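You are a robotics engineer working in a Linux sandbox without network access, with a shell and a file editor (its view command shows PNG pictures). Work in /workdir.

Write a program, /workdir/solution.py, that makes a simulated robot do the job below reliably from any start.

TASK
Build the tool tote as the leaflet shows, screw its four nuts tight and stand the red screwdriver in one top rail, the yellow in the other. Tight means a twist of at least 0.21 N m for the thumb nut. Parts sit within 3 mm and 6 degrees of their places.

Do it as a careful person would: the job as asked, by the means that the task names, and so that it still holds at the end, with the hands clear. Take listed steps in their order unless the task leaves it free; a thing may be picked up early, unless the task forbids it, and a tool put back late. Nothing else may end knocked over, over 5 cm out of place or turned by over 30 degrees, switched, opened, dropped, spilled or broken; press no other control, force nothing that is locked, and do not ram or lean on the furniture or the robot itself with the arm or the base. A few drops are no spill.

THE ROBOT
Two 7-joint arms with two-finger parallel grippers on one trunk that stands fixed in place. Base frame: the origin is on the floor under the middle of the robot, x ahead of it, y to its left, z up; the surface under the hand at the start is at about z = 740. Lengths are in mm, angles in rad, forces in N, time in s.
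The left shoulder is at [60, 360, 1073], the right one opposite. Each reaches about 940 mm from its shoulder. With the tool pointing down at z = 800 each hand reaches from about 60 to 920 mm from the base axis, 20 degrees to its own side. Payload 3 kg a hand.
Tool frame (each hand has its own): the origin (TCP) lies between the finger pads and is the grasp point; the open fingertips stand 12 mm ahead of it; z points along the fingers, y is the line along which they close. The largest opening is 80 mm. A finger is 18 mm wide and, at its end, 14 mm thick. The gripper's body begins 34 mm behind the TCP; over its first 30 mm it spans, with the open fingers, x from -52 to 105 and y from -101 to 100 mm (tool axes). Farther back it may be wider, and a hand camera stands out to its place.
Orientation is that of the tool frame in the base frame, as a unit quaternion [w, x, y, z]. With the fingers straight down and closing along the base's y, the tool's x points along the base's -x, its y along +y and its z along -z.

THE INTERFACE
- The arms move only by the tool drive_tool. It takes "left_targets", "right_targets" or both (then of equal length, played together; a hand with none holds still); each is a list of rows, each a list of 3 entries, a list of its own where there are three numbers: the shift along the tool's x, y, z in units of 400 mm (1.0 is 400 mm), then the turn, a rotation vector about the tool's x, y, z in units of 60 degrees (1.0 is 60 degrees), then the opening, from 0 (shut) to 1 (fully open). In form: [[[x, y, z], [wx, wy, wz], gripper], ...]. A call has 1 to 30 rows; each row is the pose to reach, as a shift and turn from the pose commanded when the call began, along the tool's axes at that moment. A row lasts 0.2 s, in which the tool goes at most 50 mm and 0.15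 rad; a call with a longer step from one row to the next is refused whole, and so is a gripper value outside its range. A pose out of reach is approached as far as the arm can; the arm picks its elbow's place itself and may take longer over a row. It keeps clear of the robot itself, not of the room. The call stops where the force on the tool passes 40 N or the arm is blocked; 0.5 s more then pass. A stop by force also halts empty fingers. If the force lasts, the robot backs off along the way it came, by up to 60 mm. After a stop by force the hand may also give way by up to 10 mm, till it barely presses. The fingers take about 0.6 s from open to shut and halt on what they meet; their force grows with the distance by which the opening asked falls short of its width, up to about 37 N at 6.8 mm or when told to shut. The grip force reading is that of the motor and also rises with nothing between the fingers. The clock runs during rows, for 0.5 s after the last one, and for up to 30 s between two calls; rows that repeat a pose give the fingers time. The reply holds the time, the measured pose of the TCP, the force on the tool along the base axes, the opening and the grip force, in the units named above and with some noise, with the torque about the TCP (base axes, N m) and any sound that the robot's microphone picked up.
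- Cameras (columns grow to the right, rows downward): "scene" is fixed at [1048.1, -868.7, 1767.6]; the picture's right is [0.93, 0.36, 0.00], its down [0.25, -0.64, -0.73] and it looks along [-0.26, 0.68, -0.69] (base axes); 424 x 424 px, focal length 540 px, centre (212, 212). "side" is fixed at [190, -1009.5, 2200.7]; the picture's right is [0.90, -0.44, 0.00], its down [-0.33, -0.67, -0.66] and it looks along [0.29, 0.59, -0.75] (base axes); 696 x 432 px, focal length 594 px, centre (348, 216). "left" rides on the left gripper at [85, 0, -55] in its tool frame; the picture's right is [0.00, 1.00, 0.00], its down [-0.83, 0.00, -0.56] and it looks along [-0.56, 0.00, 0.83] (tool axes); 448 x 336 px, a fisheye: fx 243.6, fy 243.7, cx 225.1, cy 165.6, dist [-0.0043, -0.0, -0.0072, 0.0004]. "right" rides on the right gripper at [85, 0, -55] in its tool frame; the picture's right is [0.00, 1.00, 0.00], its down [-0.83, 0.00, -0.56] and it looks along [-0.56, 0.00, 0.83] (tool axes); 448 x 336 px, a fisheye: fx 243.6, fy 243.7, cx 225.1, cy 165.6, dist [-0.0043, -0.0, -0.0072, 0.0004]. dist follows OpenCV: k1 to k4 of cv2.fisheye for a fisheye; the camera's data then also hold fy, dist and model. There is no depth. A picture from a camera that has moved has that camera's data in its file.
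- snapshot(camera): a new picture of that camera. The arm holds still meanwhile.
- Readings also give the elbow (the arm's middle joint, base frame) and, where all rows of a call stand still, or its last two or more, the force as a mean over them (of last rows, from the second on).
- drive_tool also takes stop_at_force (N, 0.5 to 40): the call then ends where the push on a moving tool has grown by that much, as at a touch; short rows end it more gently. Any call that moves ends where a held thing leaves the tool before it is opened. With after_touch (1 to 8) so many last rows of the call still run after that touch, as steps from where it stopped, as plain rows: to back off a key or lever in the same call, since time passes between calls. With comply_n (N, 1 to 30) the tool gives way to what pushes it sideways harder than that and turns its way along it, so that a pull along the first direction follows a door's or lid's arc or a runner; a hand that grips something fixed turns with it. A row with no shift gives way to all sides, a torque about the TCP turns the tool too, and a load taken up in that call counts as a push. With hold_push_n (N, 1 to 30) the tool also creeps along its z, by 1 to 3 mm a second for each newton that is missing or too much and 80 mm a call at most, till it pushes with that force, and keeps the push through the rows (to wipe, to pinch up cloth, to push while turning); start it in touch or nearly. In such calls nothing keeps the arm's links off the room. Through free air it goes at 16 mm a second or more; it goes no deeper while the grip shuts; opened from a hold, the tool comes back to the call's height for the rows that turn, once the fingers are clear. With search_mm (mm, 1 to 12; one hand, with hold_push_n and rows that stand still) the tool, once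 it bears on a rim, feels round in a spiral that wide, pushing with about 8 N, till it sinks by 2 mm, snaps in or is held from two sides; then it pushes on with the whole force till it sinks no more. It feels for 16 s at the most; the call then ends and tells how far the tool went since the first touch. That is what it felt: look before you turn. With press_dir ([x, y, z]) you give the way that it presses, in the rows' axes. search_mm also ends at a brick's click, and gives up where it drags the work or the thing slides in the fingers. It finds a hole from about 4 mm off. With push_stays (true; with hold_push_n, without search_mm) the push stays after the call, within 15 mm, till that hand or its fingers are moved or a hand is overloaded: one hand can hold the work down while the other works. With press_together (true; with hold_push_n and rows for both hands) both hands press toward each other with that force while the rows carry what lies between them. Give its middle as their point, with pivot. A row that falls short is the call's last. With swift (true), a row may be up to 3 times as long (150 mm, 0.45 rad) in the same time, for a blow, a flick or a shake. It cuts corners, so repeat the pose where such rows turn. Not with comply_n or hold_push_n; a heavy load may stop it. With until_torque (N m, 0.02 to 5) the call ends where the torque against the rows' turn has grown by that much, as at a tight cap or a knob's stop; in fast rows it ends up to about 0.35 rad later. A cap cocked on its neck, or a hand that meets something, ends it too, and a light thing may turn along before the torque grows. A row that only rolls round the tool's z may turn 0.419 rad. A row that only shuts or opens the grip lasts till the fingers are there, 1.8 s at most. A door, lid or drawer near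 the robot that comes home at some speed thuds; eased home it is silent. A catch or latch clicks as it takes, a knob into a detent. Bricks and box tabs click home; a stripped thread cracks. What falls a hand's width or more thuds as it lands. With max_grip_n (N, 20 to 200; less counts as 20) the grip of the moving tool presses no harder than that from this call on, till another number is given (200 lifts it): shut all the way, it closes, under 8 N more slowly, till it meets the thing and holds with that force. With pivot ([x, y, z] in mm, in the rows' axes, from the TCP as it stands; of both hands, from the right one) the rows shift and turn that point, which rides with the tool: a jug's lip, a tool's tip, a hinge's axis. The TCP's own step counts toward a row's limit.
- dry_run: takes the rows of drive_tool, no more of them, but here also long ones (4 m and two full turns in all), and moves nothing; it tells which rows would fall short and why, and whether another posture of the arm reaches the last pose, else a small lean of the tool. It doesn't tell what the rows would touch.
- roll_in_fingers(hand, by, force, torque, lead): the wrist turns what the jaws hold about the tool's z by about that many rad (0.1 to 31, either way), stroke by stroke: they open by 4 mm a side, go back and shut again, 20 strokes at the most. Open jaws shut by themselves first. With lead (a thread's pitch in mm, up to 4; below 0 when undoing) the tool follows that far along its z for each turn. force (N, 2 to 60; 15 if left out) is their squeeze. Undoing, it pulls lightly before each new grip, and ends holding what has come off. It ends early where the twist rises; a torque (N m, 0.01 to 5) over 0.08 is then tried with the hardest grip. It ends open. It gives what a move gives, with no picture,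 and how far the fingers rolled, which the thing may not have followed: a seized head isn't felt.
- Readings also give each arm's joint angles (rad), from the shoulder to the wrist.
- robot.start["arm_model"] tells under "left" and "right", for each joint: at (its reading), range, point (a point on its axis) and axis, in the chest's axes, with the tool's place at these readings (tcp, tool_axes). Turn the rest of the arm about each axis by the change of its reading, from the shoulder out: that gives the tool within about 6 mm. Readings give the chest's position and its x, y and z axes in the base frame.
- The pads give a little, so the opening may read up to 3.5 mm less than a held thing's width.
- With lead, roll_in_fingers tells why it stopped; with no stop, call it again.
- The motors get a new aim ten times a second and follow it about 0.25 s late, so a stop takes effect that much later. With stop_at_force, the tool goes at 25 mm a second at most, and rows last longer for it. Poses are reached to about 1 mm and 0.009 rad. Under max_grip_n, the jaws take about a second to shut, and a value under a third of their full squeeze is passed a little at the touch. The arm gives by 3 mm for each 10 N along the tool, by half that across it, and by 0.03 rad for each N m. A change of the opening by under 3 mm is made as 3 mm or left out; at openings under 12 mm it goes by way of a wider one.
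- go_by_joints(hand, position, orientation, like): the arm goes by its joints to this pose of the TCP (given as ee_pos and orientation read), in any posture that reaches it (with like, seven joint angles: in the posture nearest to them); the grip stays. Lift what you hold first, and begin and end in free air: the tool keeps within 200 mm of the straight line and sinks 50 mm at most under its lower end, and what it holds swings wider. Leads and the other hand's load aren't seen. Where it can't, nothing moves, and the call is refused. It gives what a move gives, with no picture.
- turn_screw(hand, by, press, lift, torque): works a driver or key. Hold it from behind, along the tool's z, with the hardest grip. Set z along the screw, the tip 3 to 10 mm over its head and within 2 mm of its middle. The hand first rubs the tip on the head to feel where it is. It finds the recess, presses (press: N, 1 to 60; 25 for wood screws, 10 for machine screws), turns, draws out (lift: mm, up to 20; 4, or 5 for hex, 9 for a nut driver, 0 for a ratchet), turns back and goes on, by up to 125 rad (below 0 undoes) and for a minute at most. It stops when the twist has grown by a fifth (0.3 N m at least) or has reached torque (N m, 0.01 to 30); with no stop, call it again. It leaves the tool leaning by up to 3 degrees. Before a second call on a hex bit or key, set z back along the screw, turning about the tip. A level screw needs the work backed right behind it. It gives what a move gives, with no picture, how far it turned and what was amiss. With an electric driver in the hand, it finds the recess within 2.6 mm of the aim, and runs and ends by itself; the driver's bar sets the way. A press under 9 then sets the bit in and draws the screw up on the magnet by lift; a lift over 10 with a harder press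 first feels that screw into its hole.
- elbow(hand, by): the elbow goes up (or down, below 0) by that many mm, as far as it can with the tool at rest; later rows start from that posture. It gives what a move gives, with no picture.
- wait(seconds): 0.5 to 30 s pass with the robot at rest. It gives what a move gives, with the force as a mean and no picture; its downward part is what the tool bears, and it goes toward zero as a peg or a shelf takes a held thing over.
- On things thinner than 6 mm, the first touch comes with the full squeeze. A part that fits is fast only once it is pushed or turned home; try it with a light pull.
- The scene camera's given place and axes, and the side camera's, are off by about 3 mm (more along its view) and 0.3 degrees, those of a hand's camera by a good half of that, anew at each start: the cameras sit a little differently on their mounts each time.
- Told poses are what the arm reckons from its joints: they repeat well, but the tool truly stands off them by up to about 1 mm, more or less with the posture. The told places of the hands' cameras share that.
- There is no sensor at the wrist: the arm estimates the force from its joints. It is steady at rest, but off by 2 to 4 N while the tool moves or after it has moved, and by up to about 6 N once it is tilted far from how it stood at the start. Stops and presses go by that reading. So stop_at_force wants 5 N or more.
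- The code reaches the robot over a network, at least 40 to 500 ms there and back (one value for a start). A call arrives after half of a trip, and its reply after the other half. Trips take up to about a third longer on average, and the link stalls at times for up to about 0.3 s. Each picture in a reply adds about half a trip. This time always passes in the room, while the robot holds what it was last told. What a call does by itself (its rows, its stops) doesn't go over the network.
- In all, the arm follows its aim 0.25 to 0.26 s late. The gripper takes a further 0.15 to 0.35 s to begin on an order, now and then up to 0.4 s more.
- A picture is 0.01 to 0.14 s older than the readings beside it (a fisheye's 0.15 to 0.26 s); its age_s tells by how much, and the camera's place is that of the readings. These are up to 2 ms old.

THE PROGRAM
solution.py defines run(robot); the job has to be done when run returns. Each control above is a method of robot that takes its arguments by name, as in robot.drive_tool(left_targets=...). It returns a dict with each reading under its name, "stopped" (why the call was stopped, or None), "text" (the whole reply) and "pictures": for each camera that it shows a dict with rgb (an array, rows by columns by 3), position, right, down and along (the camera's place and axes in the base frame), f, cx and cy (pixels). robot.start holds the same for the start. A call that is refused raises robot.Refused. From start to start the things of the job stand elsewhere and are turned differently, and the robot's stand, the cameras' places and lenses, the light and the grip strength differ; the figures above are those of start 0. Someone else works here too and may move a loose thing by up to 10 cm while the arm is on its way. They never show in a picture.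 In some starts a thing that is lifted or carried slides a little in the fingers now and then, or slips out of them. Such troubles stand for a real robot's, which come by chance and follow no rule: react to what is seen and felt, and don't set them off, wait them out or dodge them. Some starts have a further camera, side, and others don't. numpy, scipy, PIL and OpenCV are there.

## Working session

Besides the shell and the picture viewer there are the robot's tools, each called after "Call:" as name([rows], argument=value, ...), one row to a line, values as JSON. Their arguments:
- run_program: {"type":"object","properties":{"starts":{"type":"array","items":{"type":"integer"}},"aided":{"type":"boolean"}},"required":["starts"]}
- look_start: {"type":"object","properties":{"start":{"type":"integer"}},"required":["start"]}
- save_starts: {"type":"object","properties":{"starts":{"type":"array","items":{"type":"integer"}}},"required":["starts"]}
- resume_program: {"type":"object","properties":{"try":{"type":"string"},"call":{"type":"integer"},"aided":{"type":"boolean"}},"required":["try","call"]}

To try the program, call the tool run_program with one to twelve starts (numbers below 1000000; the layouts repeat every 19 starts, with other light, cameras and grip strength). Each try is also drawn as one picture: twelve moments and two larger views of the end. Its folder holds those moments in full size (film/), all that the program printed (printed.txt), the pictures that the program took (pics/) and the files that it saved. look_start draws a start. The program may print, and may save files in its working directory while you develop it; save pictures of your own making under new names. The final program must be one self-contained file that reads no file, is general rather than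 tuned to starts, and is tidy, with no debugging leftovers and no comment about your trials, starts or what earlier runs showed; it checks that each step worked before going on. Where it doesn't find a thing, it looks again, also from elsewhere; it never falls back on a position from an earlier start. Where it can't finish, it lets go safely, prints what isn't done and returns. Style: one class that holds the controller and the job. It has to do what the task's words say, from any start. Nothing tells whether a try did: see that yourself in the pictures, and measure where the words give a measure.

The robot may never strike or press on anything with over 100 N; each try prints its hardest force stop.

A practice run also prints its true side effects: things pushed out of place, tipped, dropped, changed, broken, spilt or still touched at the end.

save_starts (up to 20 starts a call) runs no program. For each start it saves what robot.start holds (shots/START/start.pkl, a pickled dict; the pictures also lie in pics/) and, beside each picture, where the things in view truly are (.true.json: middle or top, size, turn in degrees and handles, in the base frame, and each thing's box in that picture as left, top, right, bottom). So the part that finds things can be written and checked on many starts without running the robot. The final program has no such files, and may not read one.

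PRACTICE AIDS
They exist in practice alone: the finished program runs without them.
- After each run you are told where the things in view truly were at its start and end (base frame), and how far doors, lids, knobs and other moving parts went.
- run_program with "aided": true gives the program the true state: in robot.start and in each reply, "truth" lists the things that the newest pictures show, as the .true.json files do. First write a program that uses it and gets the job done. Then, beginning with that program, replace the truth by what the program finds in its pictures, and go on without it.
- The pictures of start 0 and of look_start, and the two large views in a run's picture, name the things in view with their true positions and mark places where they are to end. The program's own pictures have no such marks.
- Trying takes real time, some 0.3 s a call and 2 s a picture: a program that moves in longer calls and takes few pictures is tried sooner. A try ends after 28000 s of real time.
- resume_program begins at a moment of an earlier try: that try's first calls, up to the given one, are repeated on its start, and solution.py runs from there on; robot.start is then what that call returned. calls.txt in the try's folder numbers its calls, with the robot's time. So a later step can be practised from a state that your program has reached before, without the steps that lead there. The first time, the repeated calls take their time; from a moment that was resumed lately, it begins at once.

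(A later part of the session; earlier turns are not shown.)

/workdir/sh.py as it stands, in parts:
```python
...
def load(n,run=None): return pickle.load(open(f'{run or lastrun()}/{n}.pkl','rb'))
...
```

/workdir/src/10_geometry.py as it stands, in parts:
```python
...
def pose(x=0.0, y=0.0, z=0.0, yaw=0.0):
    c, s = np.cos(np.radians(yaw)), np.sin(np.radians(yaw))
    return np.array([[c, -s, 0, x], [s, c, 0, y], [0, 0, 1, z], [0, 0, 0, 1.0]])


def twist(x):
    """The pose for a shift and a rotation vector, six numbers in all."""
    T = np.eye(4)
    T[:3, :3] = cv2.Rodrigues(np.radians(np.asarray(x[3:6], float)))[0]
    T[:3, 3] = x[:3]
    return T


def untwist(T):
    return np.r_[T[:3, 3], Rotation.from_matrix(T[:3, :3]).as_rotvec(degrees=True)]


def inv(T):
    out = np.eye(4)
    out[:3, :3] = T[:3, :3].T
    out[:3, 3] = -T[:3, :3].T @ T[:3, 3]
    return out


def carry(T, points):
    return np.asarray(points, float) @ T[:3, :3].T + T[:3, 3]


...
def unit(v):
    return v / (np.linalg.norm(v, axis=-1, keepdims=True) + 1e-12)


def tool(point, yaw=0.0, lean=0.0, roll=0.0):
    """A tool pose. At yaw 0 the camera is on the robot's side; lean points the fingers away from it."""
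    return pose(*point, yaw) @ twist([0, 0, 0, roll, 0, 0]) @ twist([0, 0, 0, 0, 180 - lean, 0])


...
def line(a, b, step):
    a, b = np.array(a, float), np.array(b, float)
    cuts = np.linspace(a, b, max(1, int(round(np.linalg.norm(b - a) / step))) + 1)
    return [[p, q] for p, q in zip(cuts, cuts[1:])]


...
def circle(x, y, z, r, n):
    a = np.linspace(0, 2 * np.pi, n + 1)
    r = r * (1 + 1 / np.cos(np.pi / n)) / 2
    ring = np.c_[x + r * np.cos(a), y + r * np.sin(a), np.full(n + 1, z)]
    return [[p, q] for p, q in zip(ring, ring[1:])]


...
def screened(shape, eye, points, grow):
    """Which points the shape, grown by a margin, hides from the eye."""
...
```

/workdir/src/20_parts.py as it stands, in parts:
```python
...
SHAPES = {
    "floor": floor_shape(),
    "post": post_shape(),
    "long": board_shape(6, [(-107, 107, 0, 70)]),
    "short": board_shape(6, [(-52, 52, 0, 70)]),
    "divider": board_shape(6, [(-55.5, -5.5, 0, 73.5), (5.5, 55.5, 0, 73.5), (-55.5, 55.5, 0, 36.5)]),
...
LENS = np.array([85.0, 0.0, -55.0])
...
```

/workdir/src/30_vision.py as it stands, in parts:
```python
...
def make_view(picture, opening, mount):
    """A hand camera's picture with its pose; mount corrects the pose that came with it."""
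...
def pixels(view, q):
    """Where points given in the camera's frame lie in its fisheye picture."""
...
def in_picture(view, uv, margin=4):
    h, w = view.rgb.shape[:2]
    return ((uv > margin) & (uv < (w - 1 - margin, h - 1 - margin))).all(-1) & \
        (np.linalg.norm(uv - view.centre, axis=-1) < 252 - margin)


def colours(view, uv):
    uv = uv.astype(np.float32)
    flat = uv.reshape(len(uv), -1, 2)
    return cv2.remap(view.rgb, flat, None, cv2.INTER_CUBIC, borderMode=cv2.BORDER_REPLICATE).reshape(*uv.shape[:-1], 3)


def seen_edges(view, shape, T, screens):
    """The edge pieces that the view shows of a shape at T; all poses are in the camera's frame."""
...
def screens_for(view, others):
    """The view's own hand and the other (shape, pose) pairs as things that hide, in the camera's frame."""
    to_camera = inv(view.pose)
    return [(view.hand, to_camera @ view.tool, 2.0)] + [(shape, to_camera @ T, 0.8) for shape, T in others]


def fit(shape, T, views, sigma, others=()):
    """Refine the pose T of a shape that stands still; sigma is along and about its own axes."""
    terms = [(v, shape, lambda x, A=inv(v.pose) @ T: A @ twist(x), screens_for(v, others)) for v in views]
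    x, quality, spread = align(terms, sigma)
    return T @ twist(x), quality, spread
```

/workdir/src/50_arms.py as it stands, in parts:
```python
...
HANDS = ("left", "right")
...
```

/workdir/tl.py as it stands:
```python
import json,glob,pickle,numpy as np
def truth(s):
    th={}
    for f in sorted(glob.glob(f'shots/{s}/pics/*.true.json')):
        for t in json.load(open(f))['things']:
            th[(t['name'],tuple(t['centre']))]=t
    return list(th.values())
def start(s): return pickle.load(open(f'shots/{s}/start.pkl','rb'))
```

View /workdir/runs/007_start10/film.png

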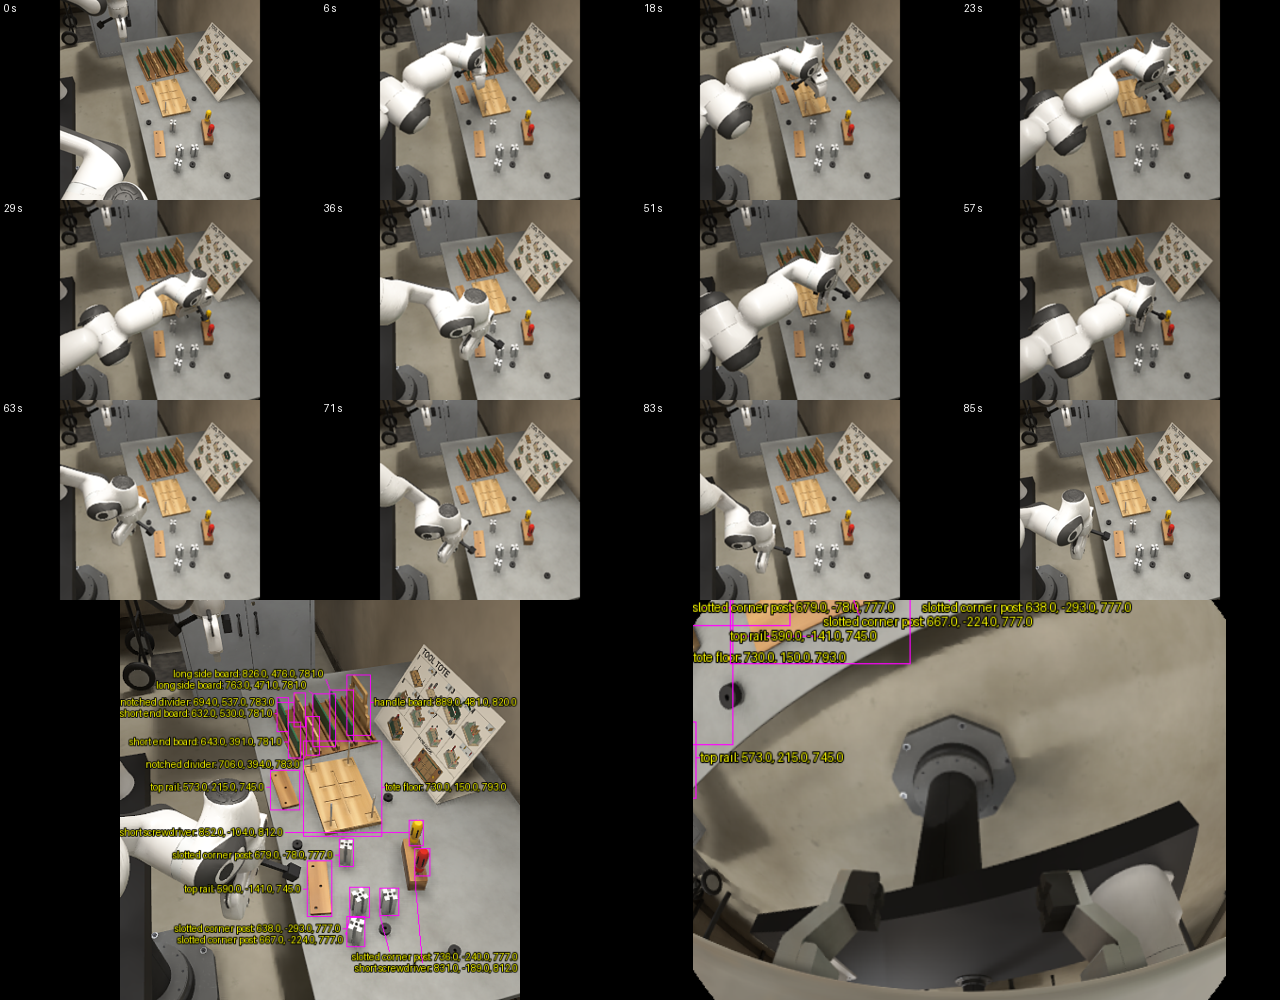

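```bash
cd /workdir && cat > off.py <<'E'
import glob,pickle,json,sys,time
exec(''.join(open(f).read() for f in sorted(glob.glob('/workdir/src/*.py'))))
from tl import truth,start
def svrun(s): return f'runs/{"004" if s<10 else "005"}_start{s}'
CAM_IN_TOOL=np.eye(4); CAM_IN_TOOL[:3,:3]=np.array([[0,1,0],[-.8275,0,-.5614],[-.5614,0,.8275]]).T; CAM_IN_TOOL[:3,3]=(85,0,-55)
def oldview(run,n,mount=np.eye(4)):
    p,l=pickle.load(open(f'{run}/{n}.pkl','rb'))
    v=make_view(p,79.9,mount); v.tool=v.told@inv(CAM_IN_TOOL); return v
def R(n,s): return f'/workdir/runs/{n:03d}_start{s}'
def pv(run,k,mount=np.eye(4)):
    p,cam,l,tr=pickle.load(open(f'{run}/p{k:03d}.pkl','rb'))
    v=make_view(p,l[cam+'_gripper_width'],mount); v.truth=tr; v.cam=cam; v.last=l; v.raw=p['rgb']
    w,*xyz=l[cam+'_orientation']; v.tool=pose(*l[cam+'_ee_pos']); v.tool[:3,:3]=Rotation.from_quat([*xyz,w]).as_matrix()
    return v
def tpose(t,dyaw=0): return pose(t['centre'][0],t['centre'][1],t['foot_top_z'][0],t['yaw']+dyaw)
def draw(v,items=(),sc=3,others=(),gamma=.8):
    im=cv2.resize((255*(getattr(v,'raw',v.rgb)[:,:,::-1].clip(0,255)/255)**gamma).astype(np.uint8),None,fx=sc,fy=sc,interpolation=cv2.INTER_CUBIC)
    for i,(shape,T) in enumerate(items):
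        A=inv(v.pose)@T
        e=seen_edges(v,shape,A,screens_for(v,list(others)+[it for j,it in enumerate(items) if j!=i]))
        for a,b in pixels(v,carry(A,e)):
            a,b=a+.3*(b-a),a+.7*(b-a)
            cv2.line(im,tuple(np.rint(((a+.5)*sc-.5)*16).astype(int)),tuple(np.rint(((b+.5)*sc-.5)*16).astype(int)),(255,0,255),1,cv2.LINE_AA,4)
    return im
def mont(ims,ncol,name='v/a.png'):
    ims=list(ims)
    while len(ims)%ncol: ims.append(ims[0]*0)
    cv2.imwrite('/workdir/'+name,np.vstack([np.hstack(ims[i:i+ncol]) for i in range(0,len(ims),ncol)]))
np.set_printoptions(precision=2,suppress=True,linewidth=170)
if __name__=='__main__':
    n,s,sc,nc=int(sys.argv[1]),int(sys.argv[2]),float(sys.argv[3]),int(sys.argv[4])
    mont([draw(pv(R(n,s),int(k)),sc=sc) for k in sys.argv[5:]],nc)
E
python off.py 7 15 1.5 2 6 10 11 15; python - <<'E'
import sys; sys.path.insert(0,'/workdir')
import os; os.chdir('/workdir')
from off import *
for k in (0,1,2,3,6,10): v=pv(R(7,15),k); print(untwist(inv(CAM_IN_TOOL)@inv(v.tool)@v.told))
for k in (0,1,2,3,6,10): v=pv(R(7,16),k); print(untwist(inv(CAM_IN_TOOL)@inv(v.tool)@v.told))
for s in range(6):
  st=start(s)
  for h in HANDS:
    v=make_view(st['pictures'][h],80,np.eye(4)); w,*xyz=st[h+'_orientation']; T=pose(*st[h+'_ee_pos']); T[:3,:3]=Rotation.from_quat([*xyz,w]).as_matrix()
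    print(s,h,untwist(inv(CAM_IN_TOOL)@inv(T)@v.told),v.focal,v.centre,v.dist*100)
E
```

```text
[ 0.4  -0.47  0.16 -0.03 -0.06 -0.02]
[-0.06 -0.06  0.42 -0.09  0.05 -0.05]
[-0.33 -0.   -0.   -0.09  0.06  0.03]
[-0.28 -0.36 -0.15 -0.11 -0.06 -0.1 ]
[ 0.13 -0.24  0.26 -0.03 -0.04  0.03]
[ 0.14  0.06  0.12 -0.07 -0.09 -0.07]
[0.3  0.03 0.14 0.04 0.01 0.02]
[-0.07  0.1   0.47 -0.08  0.1  -0.02]
[ 0.04 -0.01  0.09 -0.18 -0.03  0.02]
[ 0.33 -0.2  -0.02 -0.02 -0.08 -0.04]
[ 0.34 -0.26 -0.28  0.01  0.05  0.11]
[ 0.14 -0.04 -0.23  0.05  0.06 -0.04]
0 left [ 1.13 -0.8  -0.78 -0.03  0.03 -0.09] [243.6 243.7] [225.1 165.6] [-0.43 -0.   -0.72  0.04]
0 right [ 0.   -0.03 -0.14 -0.03 -0.04 -0.02] [243.6 243.7] [225.1 165.6] [-0.43 -0.   -0.72  0.04]
1 left [-1.2   0.2  -0.11  0.05  0.01  0.01] [243.6 243.7] [225.1 165.6] [-0.43 -0.   -0.72  0.04]
1 right [-0.2   0.66  0.09  0.08  0.02  0.03] [243.6 243.7] [225.1 165.6] [-0.43 -0.   -0.72  0.04]
2 left [ 1.1   1.19  0.56 -0.01 -0.   -0.09] [243.6 243.7] [225.1 165.6] [-0.43 -0.   -0.72  0.04]
2 right [ 0.23 -0.28  0.05  0.02  0.01 -0.09] [243.6 243.7] [225.1 165.6] [-0.43 -0.   -0.72  0.04]
3 left [ 0.21 -1.15 -0.81 -0.05 -0.08  0.05] [243.6 243.7] [225.1 165.6] [-0.43 -0.   -0.72  0.04]
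3 right [-0.2  -0.3   0.24 -0.02  0.01  0.09] [243.6 243.7] [225.1 165.6] [-0.43 -0.   -0.72  0.04]
4 left [ 0.5   0.91  0.26 -0.1  -0.02 -0.01] [243.6 243.7] [225.1 165.6] [-0.43 -0.   -0.72  0.04]
4 right [-0.09 -0.33 -0.22 -0.07 -0.03 -0.06] [243.6 243.7] [225.1 165.6] [-0.43 -0.   -0.72  0.04]
5 left [-0.9   0.    0.    0.   -0.04  0.01] [243.6 243.7] [225.1 165.6] [-0.43 -0.   -0.72  0.04]
5 right [ 0.3  -0.06  0.08  0.02 -0.03  0.  ] [243.6 243.7] [225.1 165.6] [-0.43 -0.   -0.72  0.04]
```

View /workdir/v/a.png

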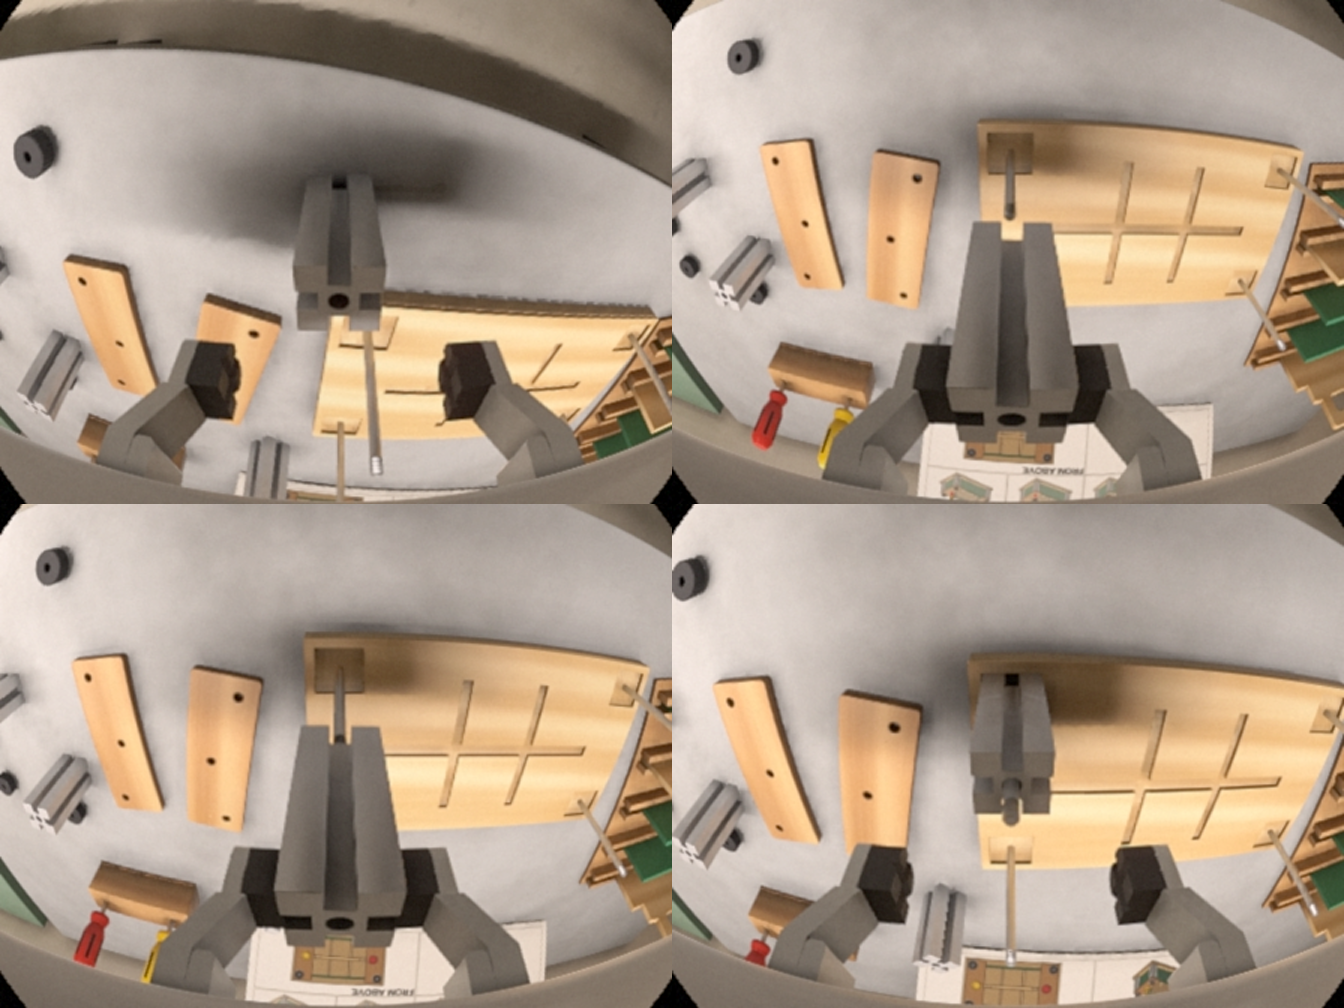

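```bash
cd /workdir && sed -i 's/^DECK, SUNK, RIM, ROD_TOP = .*107.0 /DECK, SUNK, RIM, ROD_TOP = 18.0, 14.0, 88.0, 107.0 /' src/20_parts.py && cat > ba.py <<'E'
from off import *
from scipy.optimize import least_squares
def measure(v,shape,A,screens):
    """edge midpoints (model), measured image points, normals, weights"""
    e=seen_edges(v,shape,A,screens)
    if not len(e): return None
    run=pixels(v,carry(A,e[:,:1]+(e[:,1:]-e[:,:1])*np.linspace(.15,.85,5)[:,None]))
    n=unit(run[:,-1]-run[:,0])[:,::-1]*(1,-1); off=np.arange(-7,8)/2
    prof=colours(v,run[:,:,None]+off[:,None]*n[:,None,None]).mean(1)
    st=np.linalg.norm(prof[:,2:]-prof[:,:-2],axis=2)/np.sqrt(prof.mean((1,2))+20)[:,None]
    l,m,r=st[:,:-2],st[:,1:-1],st[:,2:]
    o=np.arange(-5,6)/2+.25*(l-r)/np.minimum(l+r-2*m,-1e-6); pk=np.where((m>=l)&(m>r),m,0)
    i=np.arange(len(e)),np.argmax(pk*np.exp(-np.minimum((o/2)**2,50)),1)
    o,pk=o[i],pk[i]; k=(pk>.4)&(abs(o)<1.6)
    return e.mean(1)[k],(run[:,2]+o[:,None]*n)[k],n[k],np.sqrt(pk**2/(pk**2+1))[k]
def ba(shape,obs,stops,fixed=(),sym=(1,1,0),pose_sigma=(9,9,9,2,2,2)):
    """obs: (view, A in camera frame, screens). stops: 3 lists of nominal coordinates"""
    M=[measure(v,shape,A,s) for v,A,s in obs]; idx=[(a,i) for a in range(3) for i in range(len(stops[a])) if (a,stops[a][i]) not in fixed]
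    obs=[o for o,m in zip(obs,M) if m is not None and len(m[0])>8]; M=[m for m in M if m is not None and len(m[0])>8]
    def warp(P,d):
        P=P.copy(); D=[np.zeros(len(s)) for s in stops]
        for (a,i),x in zip(idx,d): D[a][i]=x
        for a in range(3):
            P[:,a]+=np.interp(abs(P[:,a]),stops[a],D[a])*np.sign(P[:,a]) if sym[a] else np.interp(P[:,a],stops[a],D[a])
        return P
    def res(k,x,d):
        P,u,n,w=M[k]; v,A,_=obs[k]
        return ((pixels(v,carry(A@twist(x),warp(P,d)))-u)*n).sum(1)
    nd=len(idx); d=np.zeros(nd); X=np.zeros((len(obs),6)); pr=np.diag(1/np.array(pose_sigma)**2.)
    for it in range(6):
        S=np.eye(nd)/4; g=d/4; keep=[]; allr=[]
        for k in range(len(obs)):
            r=res(k,X[k],d); w=M[k][3]**2/(1+(r/.5)**2)**2/.3**2; allr.append(r)
            Jx=np.array([(res(k,X[k]+.01*e,d)-r)*100 for e in np.eye(6)]).T; Jd=np.array([(res(k,X[k],d+.01*e)-r)*100 for e in np.eye(nd)]).T
            H=np.linalg.inv(Jx.T@(Jx*w[:,None])+pr); B=Jx.T@(Jd*w[:,None]); gx=Jx.T@(w*r)+pr@X[k]
            S+=Jd.T@(Jd*w[:,None])-B.T@H@B; g+=Jd.T@(w*r)-B.T@H@gx; keep.append((H,B,gx))
        dd=-np.linalg.solve(S,g); d+=dd
        for k,(H,B,gx) in enumerate(keep): X[k]-=H@(gx+B@dd)
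    sd=np.sqrt(np.diag(np.linalg.inv(S))); allr=np.concatenate(allr)
    print('n',len(obs),len(allr),'median |r|',np.median(abs(allr)).round(3))
    print('  '.join(f"{'xyz'[a]}{stops[a][i]}->{stops[a][i]+x:.2f}({s:.2f})" for (a,i),x,s in zip(idx,d,sd)))
    return [o[1]@twist(x) for o,x in zip(obs,X)]
E
cat > t.py <<'E'
from ba import *
obs=[];S=SHAPES['floor']
for s in (15,16,10):
    F=tpose([t for t in truth(s) if 'floor' in t['name']][0])
    for k in range(5):
        v=pv(R(7,s),k); T,q,_=fit(S,F,[v],[3,3,3,.3,.3,1]); print(s,k,untwist(inv(F)@T),round(q,2))
        obs.append((v,inv(v.pose)@T,screens_for(v,[])))
F=pose(696,125,740,-81)
for k in range(6):
    v=oldview('runs/003_start0',f'floor{k}'); T,q,_=fit(S,F,[v],[3,3,3,.3,.3,1]); obs.append((v,inv(v.pose)@T,screens_for(v,[])))
ba(S,obs,[[0,26.3,33.7,90.7,99.4,112,118,130.6,137],[0,5.2,44.4,56.2,57,63,75.6,82],[18,107]],fixed=[(0,0),(1,0),(0,137),(2,18),(2,107)])
mont([draw(obs[i][0],[(S,obs[i][0].pose@obs[i][1])],3)[100:800] for i in (4,9)],1)
E
python t.py
```

```text
15 0 [-0.33 -2.35 -0.21 -0.12  0.07 -0.33] 0.85
15 1 [ 2.54 -0.41 -0.61 -0.1  -0.05 -0.38] 0.8
15 2 [ 0.22  0.91 -0.4   0.16 -0.12 -0.29] 0.88
15 3 [-1.49 -0.62 -0.09  0.04 -0.03 -0.3 ] 0.87
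15 4 [ 1.12 -2.2  -0.51 -0.17  0.07 -0.28] 0.84
16 0 [-1.6  -1.18 -0.81 -0.12  0.22 -0.51] 0.91
16 1 [ 0.93 -1.04 -0.08 -0.22 -0.06 -0.46] 0.91
16 2 [ 1.02  1.61 -0.26  0.02 -0.09 -0.52] 0.87
16 3 [-2.08  1.22 -0.41  0.21  0.22 -0.37] 0.91
16 4 [-1.12 -1.56 -0.77 -0.16  0.27 -0.49] 0.88
10 0 [-0.14 -0.17 -1.15 -0.17 -0.02 -0.21] 0.84
10 1 [-2.12  0.18 -2.04 -0.04 -0.07 -0.34] 0.82
10 2 [-0.95  0.47 -1.68 -0.06 -0.06 -0.45] 0.86
10 3 [-0.76  0.08 -1.27 -0.14  0.06 -0.15] 0.86
10 4 [-2.18  1.04 -1.43 -0.05 -0.01 -0.32] 0.84
n 21 6346 median |r| 0.137
x26.3->26.07(0.02)  x33.7->33.98(0.02)  x90.7->90.93(0.07)  x99.4->99.24(0.04)  x112->112.32(0.03)  x118->117.89(0.03)  x130.6->131.05(0.04)  y5.2->5.35(0.02)  y44.4->44.23(0.03)  y56.2->56.24(0.05)  y57->57.25(0.02)  y63->62.86(0.02)  y75.6->75.97(0.03)  y82->81.86(0.02)
```

View /workdir/v/a.png

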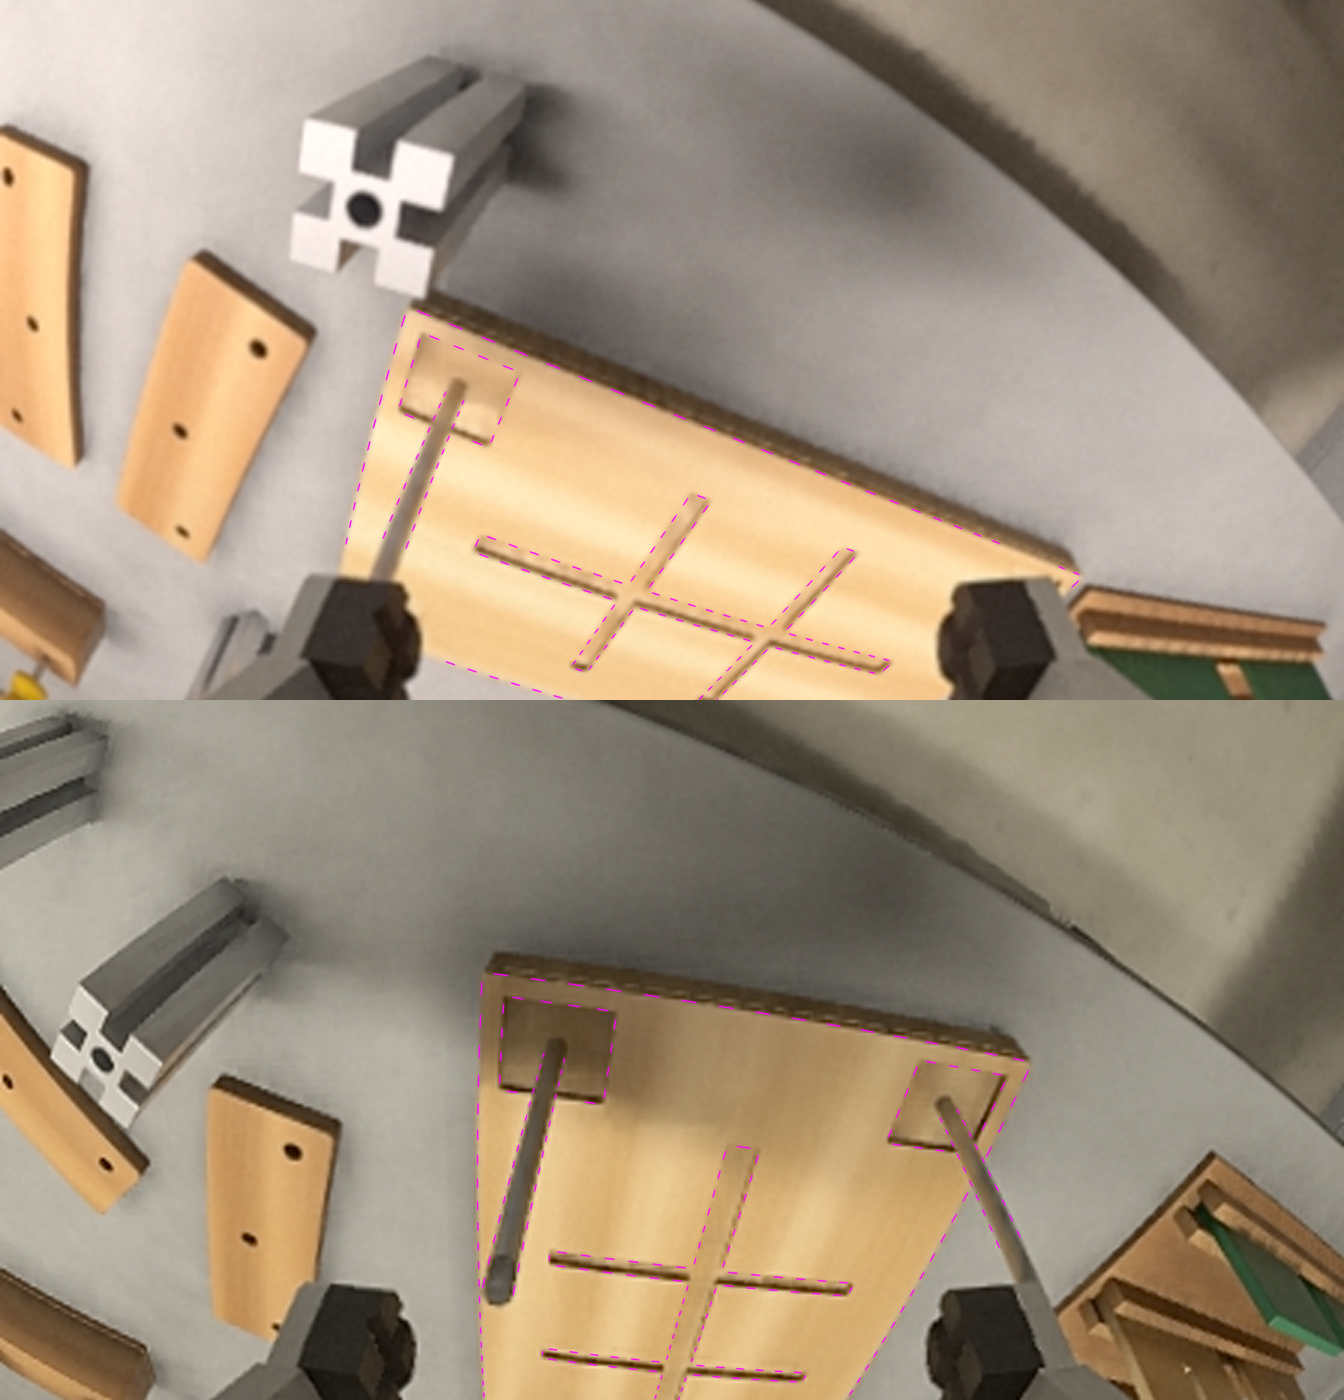

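```bash
cd /workdir && cat > t.py <<'E'
from off import *
xs=np.arange(480,1100,2.);ys=np.arange(-700,700,2.)
G=np.stack(np.meshgrid(xs,ys,indexing='ij'),-1)
ims=[]
for s in range(19):
    V=[oldview(svrun(s),f'sv{k}') for k in range(12)]
    P=np.dstack([G,np.full(G.shape[:2],745.)]); st=[]
    for v in V:
        uv=pixels(v,carry(inv(v.pose),P)); ok=in_picture(v,uv)&(np.linalg.norm(P-v.pose[:3,3],axis=2)<620)
        sub=P[::4,::4]; hid=screened(v.hand,LENS,carry(inv(v.tool),sub.reshape(-1,3)),4).reshape(sub.shape[:2])
        ok&=~cv2.resize(hid.astype(np.uint8),ok.shape[::-1],interpolation=cv2.INTER_NEAREST).astype(bool)
        c=colours(v,uv); c=c/np.median(c[ok],0)*150; c[~ok]=np.nan; st.append(c)
    m=np.nan_to_num(np.nanmedian(st,0)).clip(0,255).astype(np.uint8)[::-1,::-1,::-1].copy()
    for x in (500,600,700,800,900,1000): cv2.line(m,(0,int((1098-x)/2)),(12,int((1098-x)/2)),(0,0,255),1); cv2.line(m,(345,int((1098-x)/2)),(353,int((1098-x)/2)),(0,0,255),1)
    for sy in (360,-360): cv2.circle(m,(int((698-sy)/2),int((1098-60)/2)),402,(255,0,0),1)
    cv2.putText(m,str(s),(20,25),0,.8,(0,0,255),2); ims.append(m)
mont(ims[:10],2,'v/a.png'); mont(ims[10:],2,'v/b.png')
E
python -W ignore t.py
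```

```text
(no output)
```

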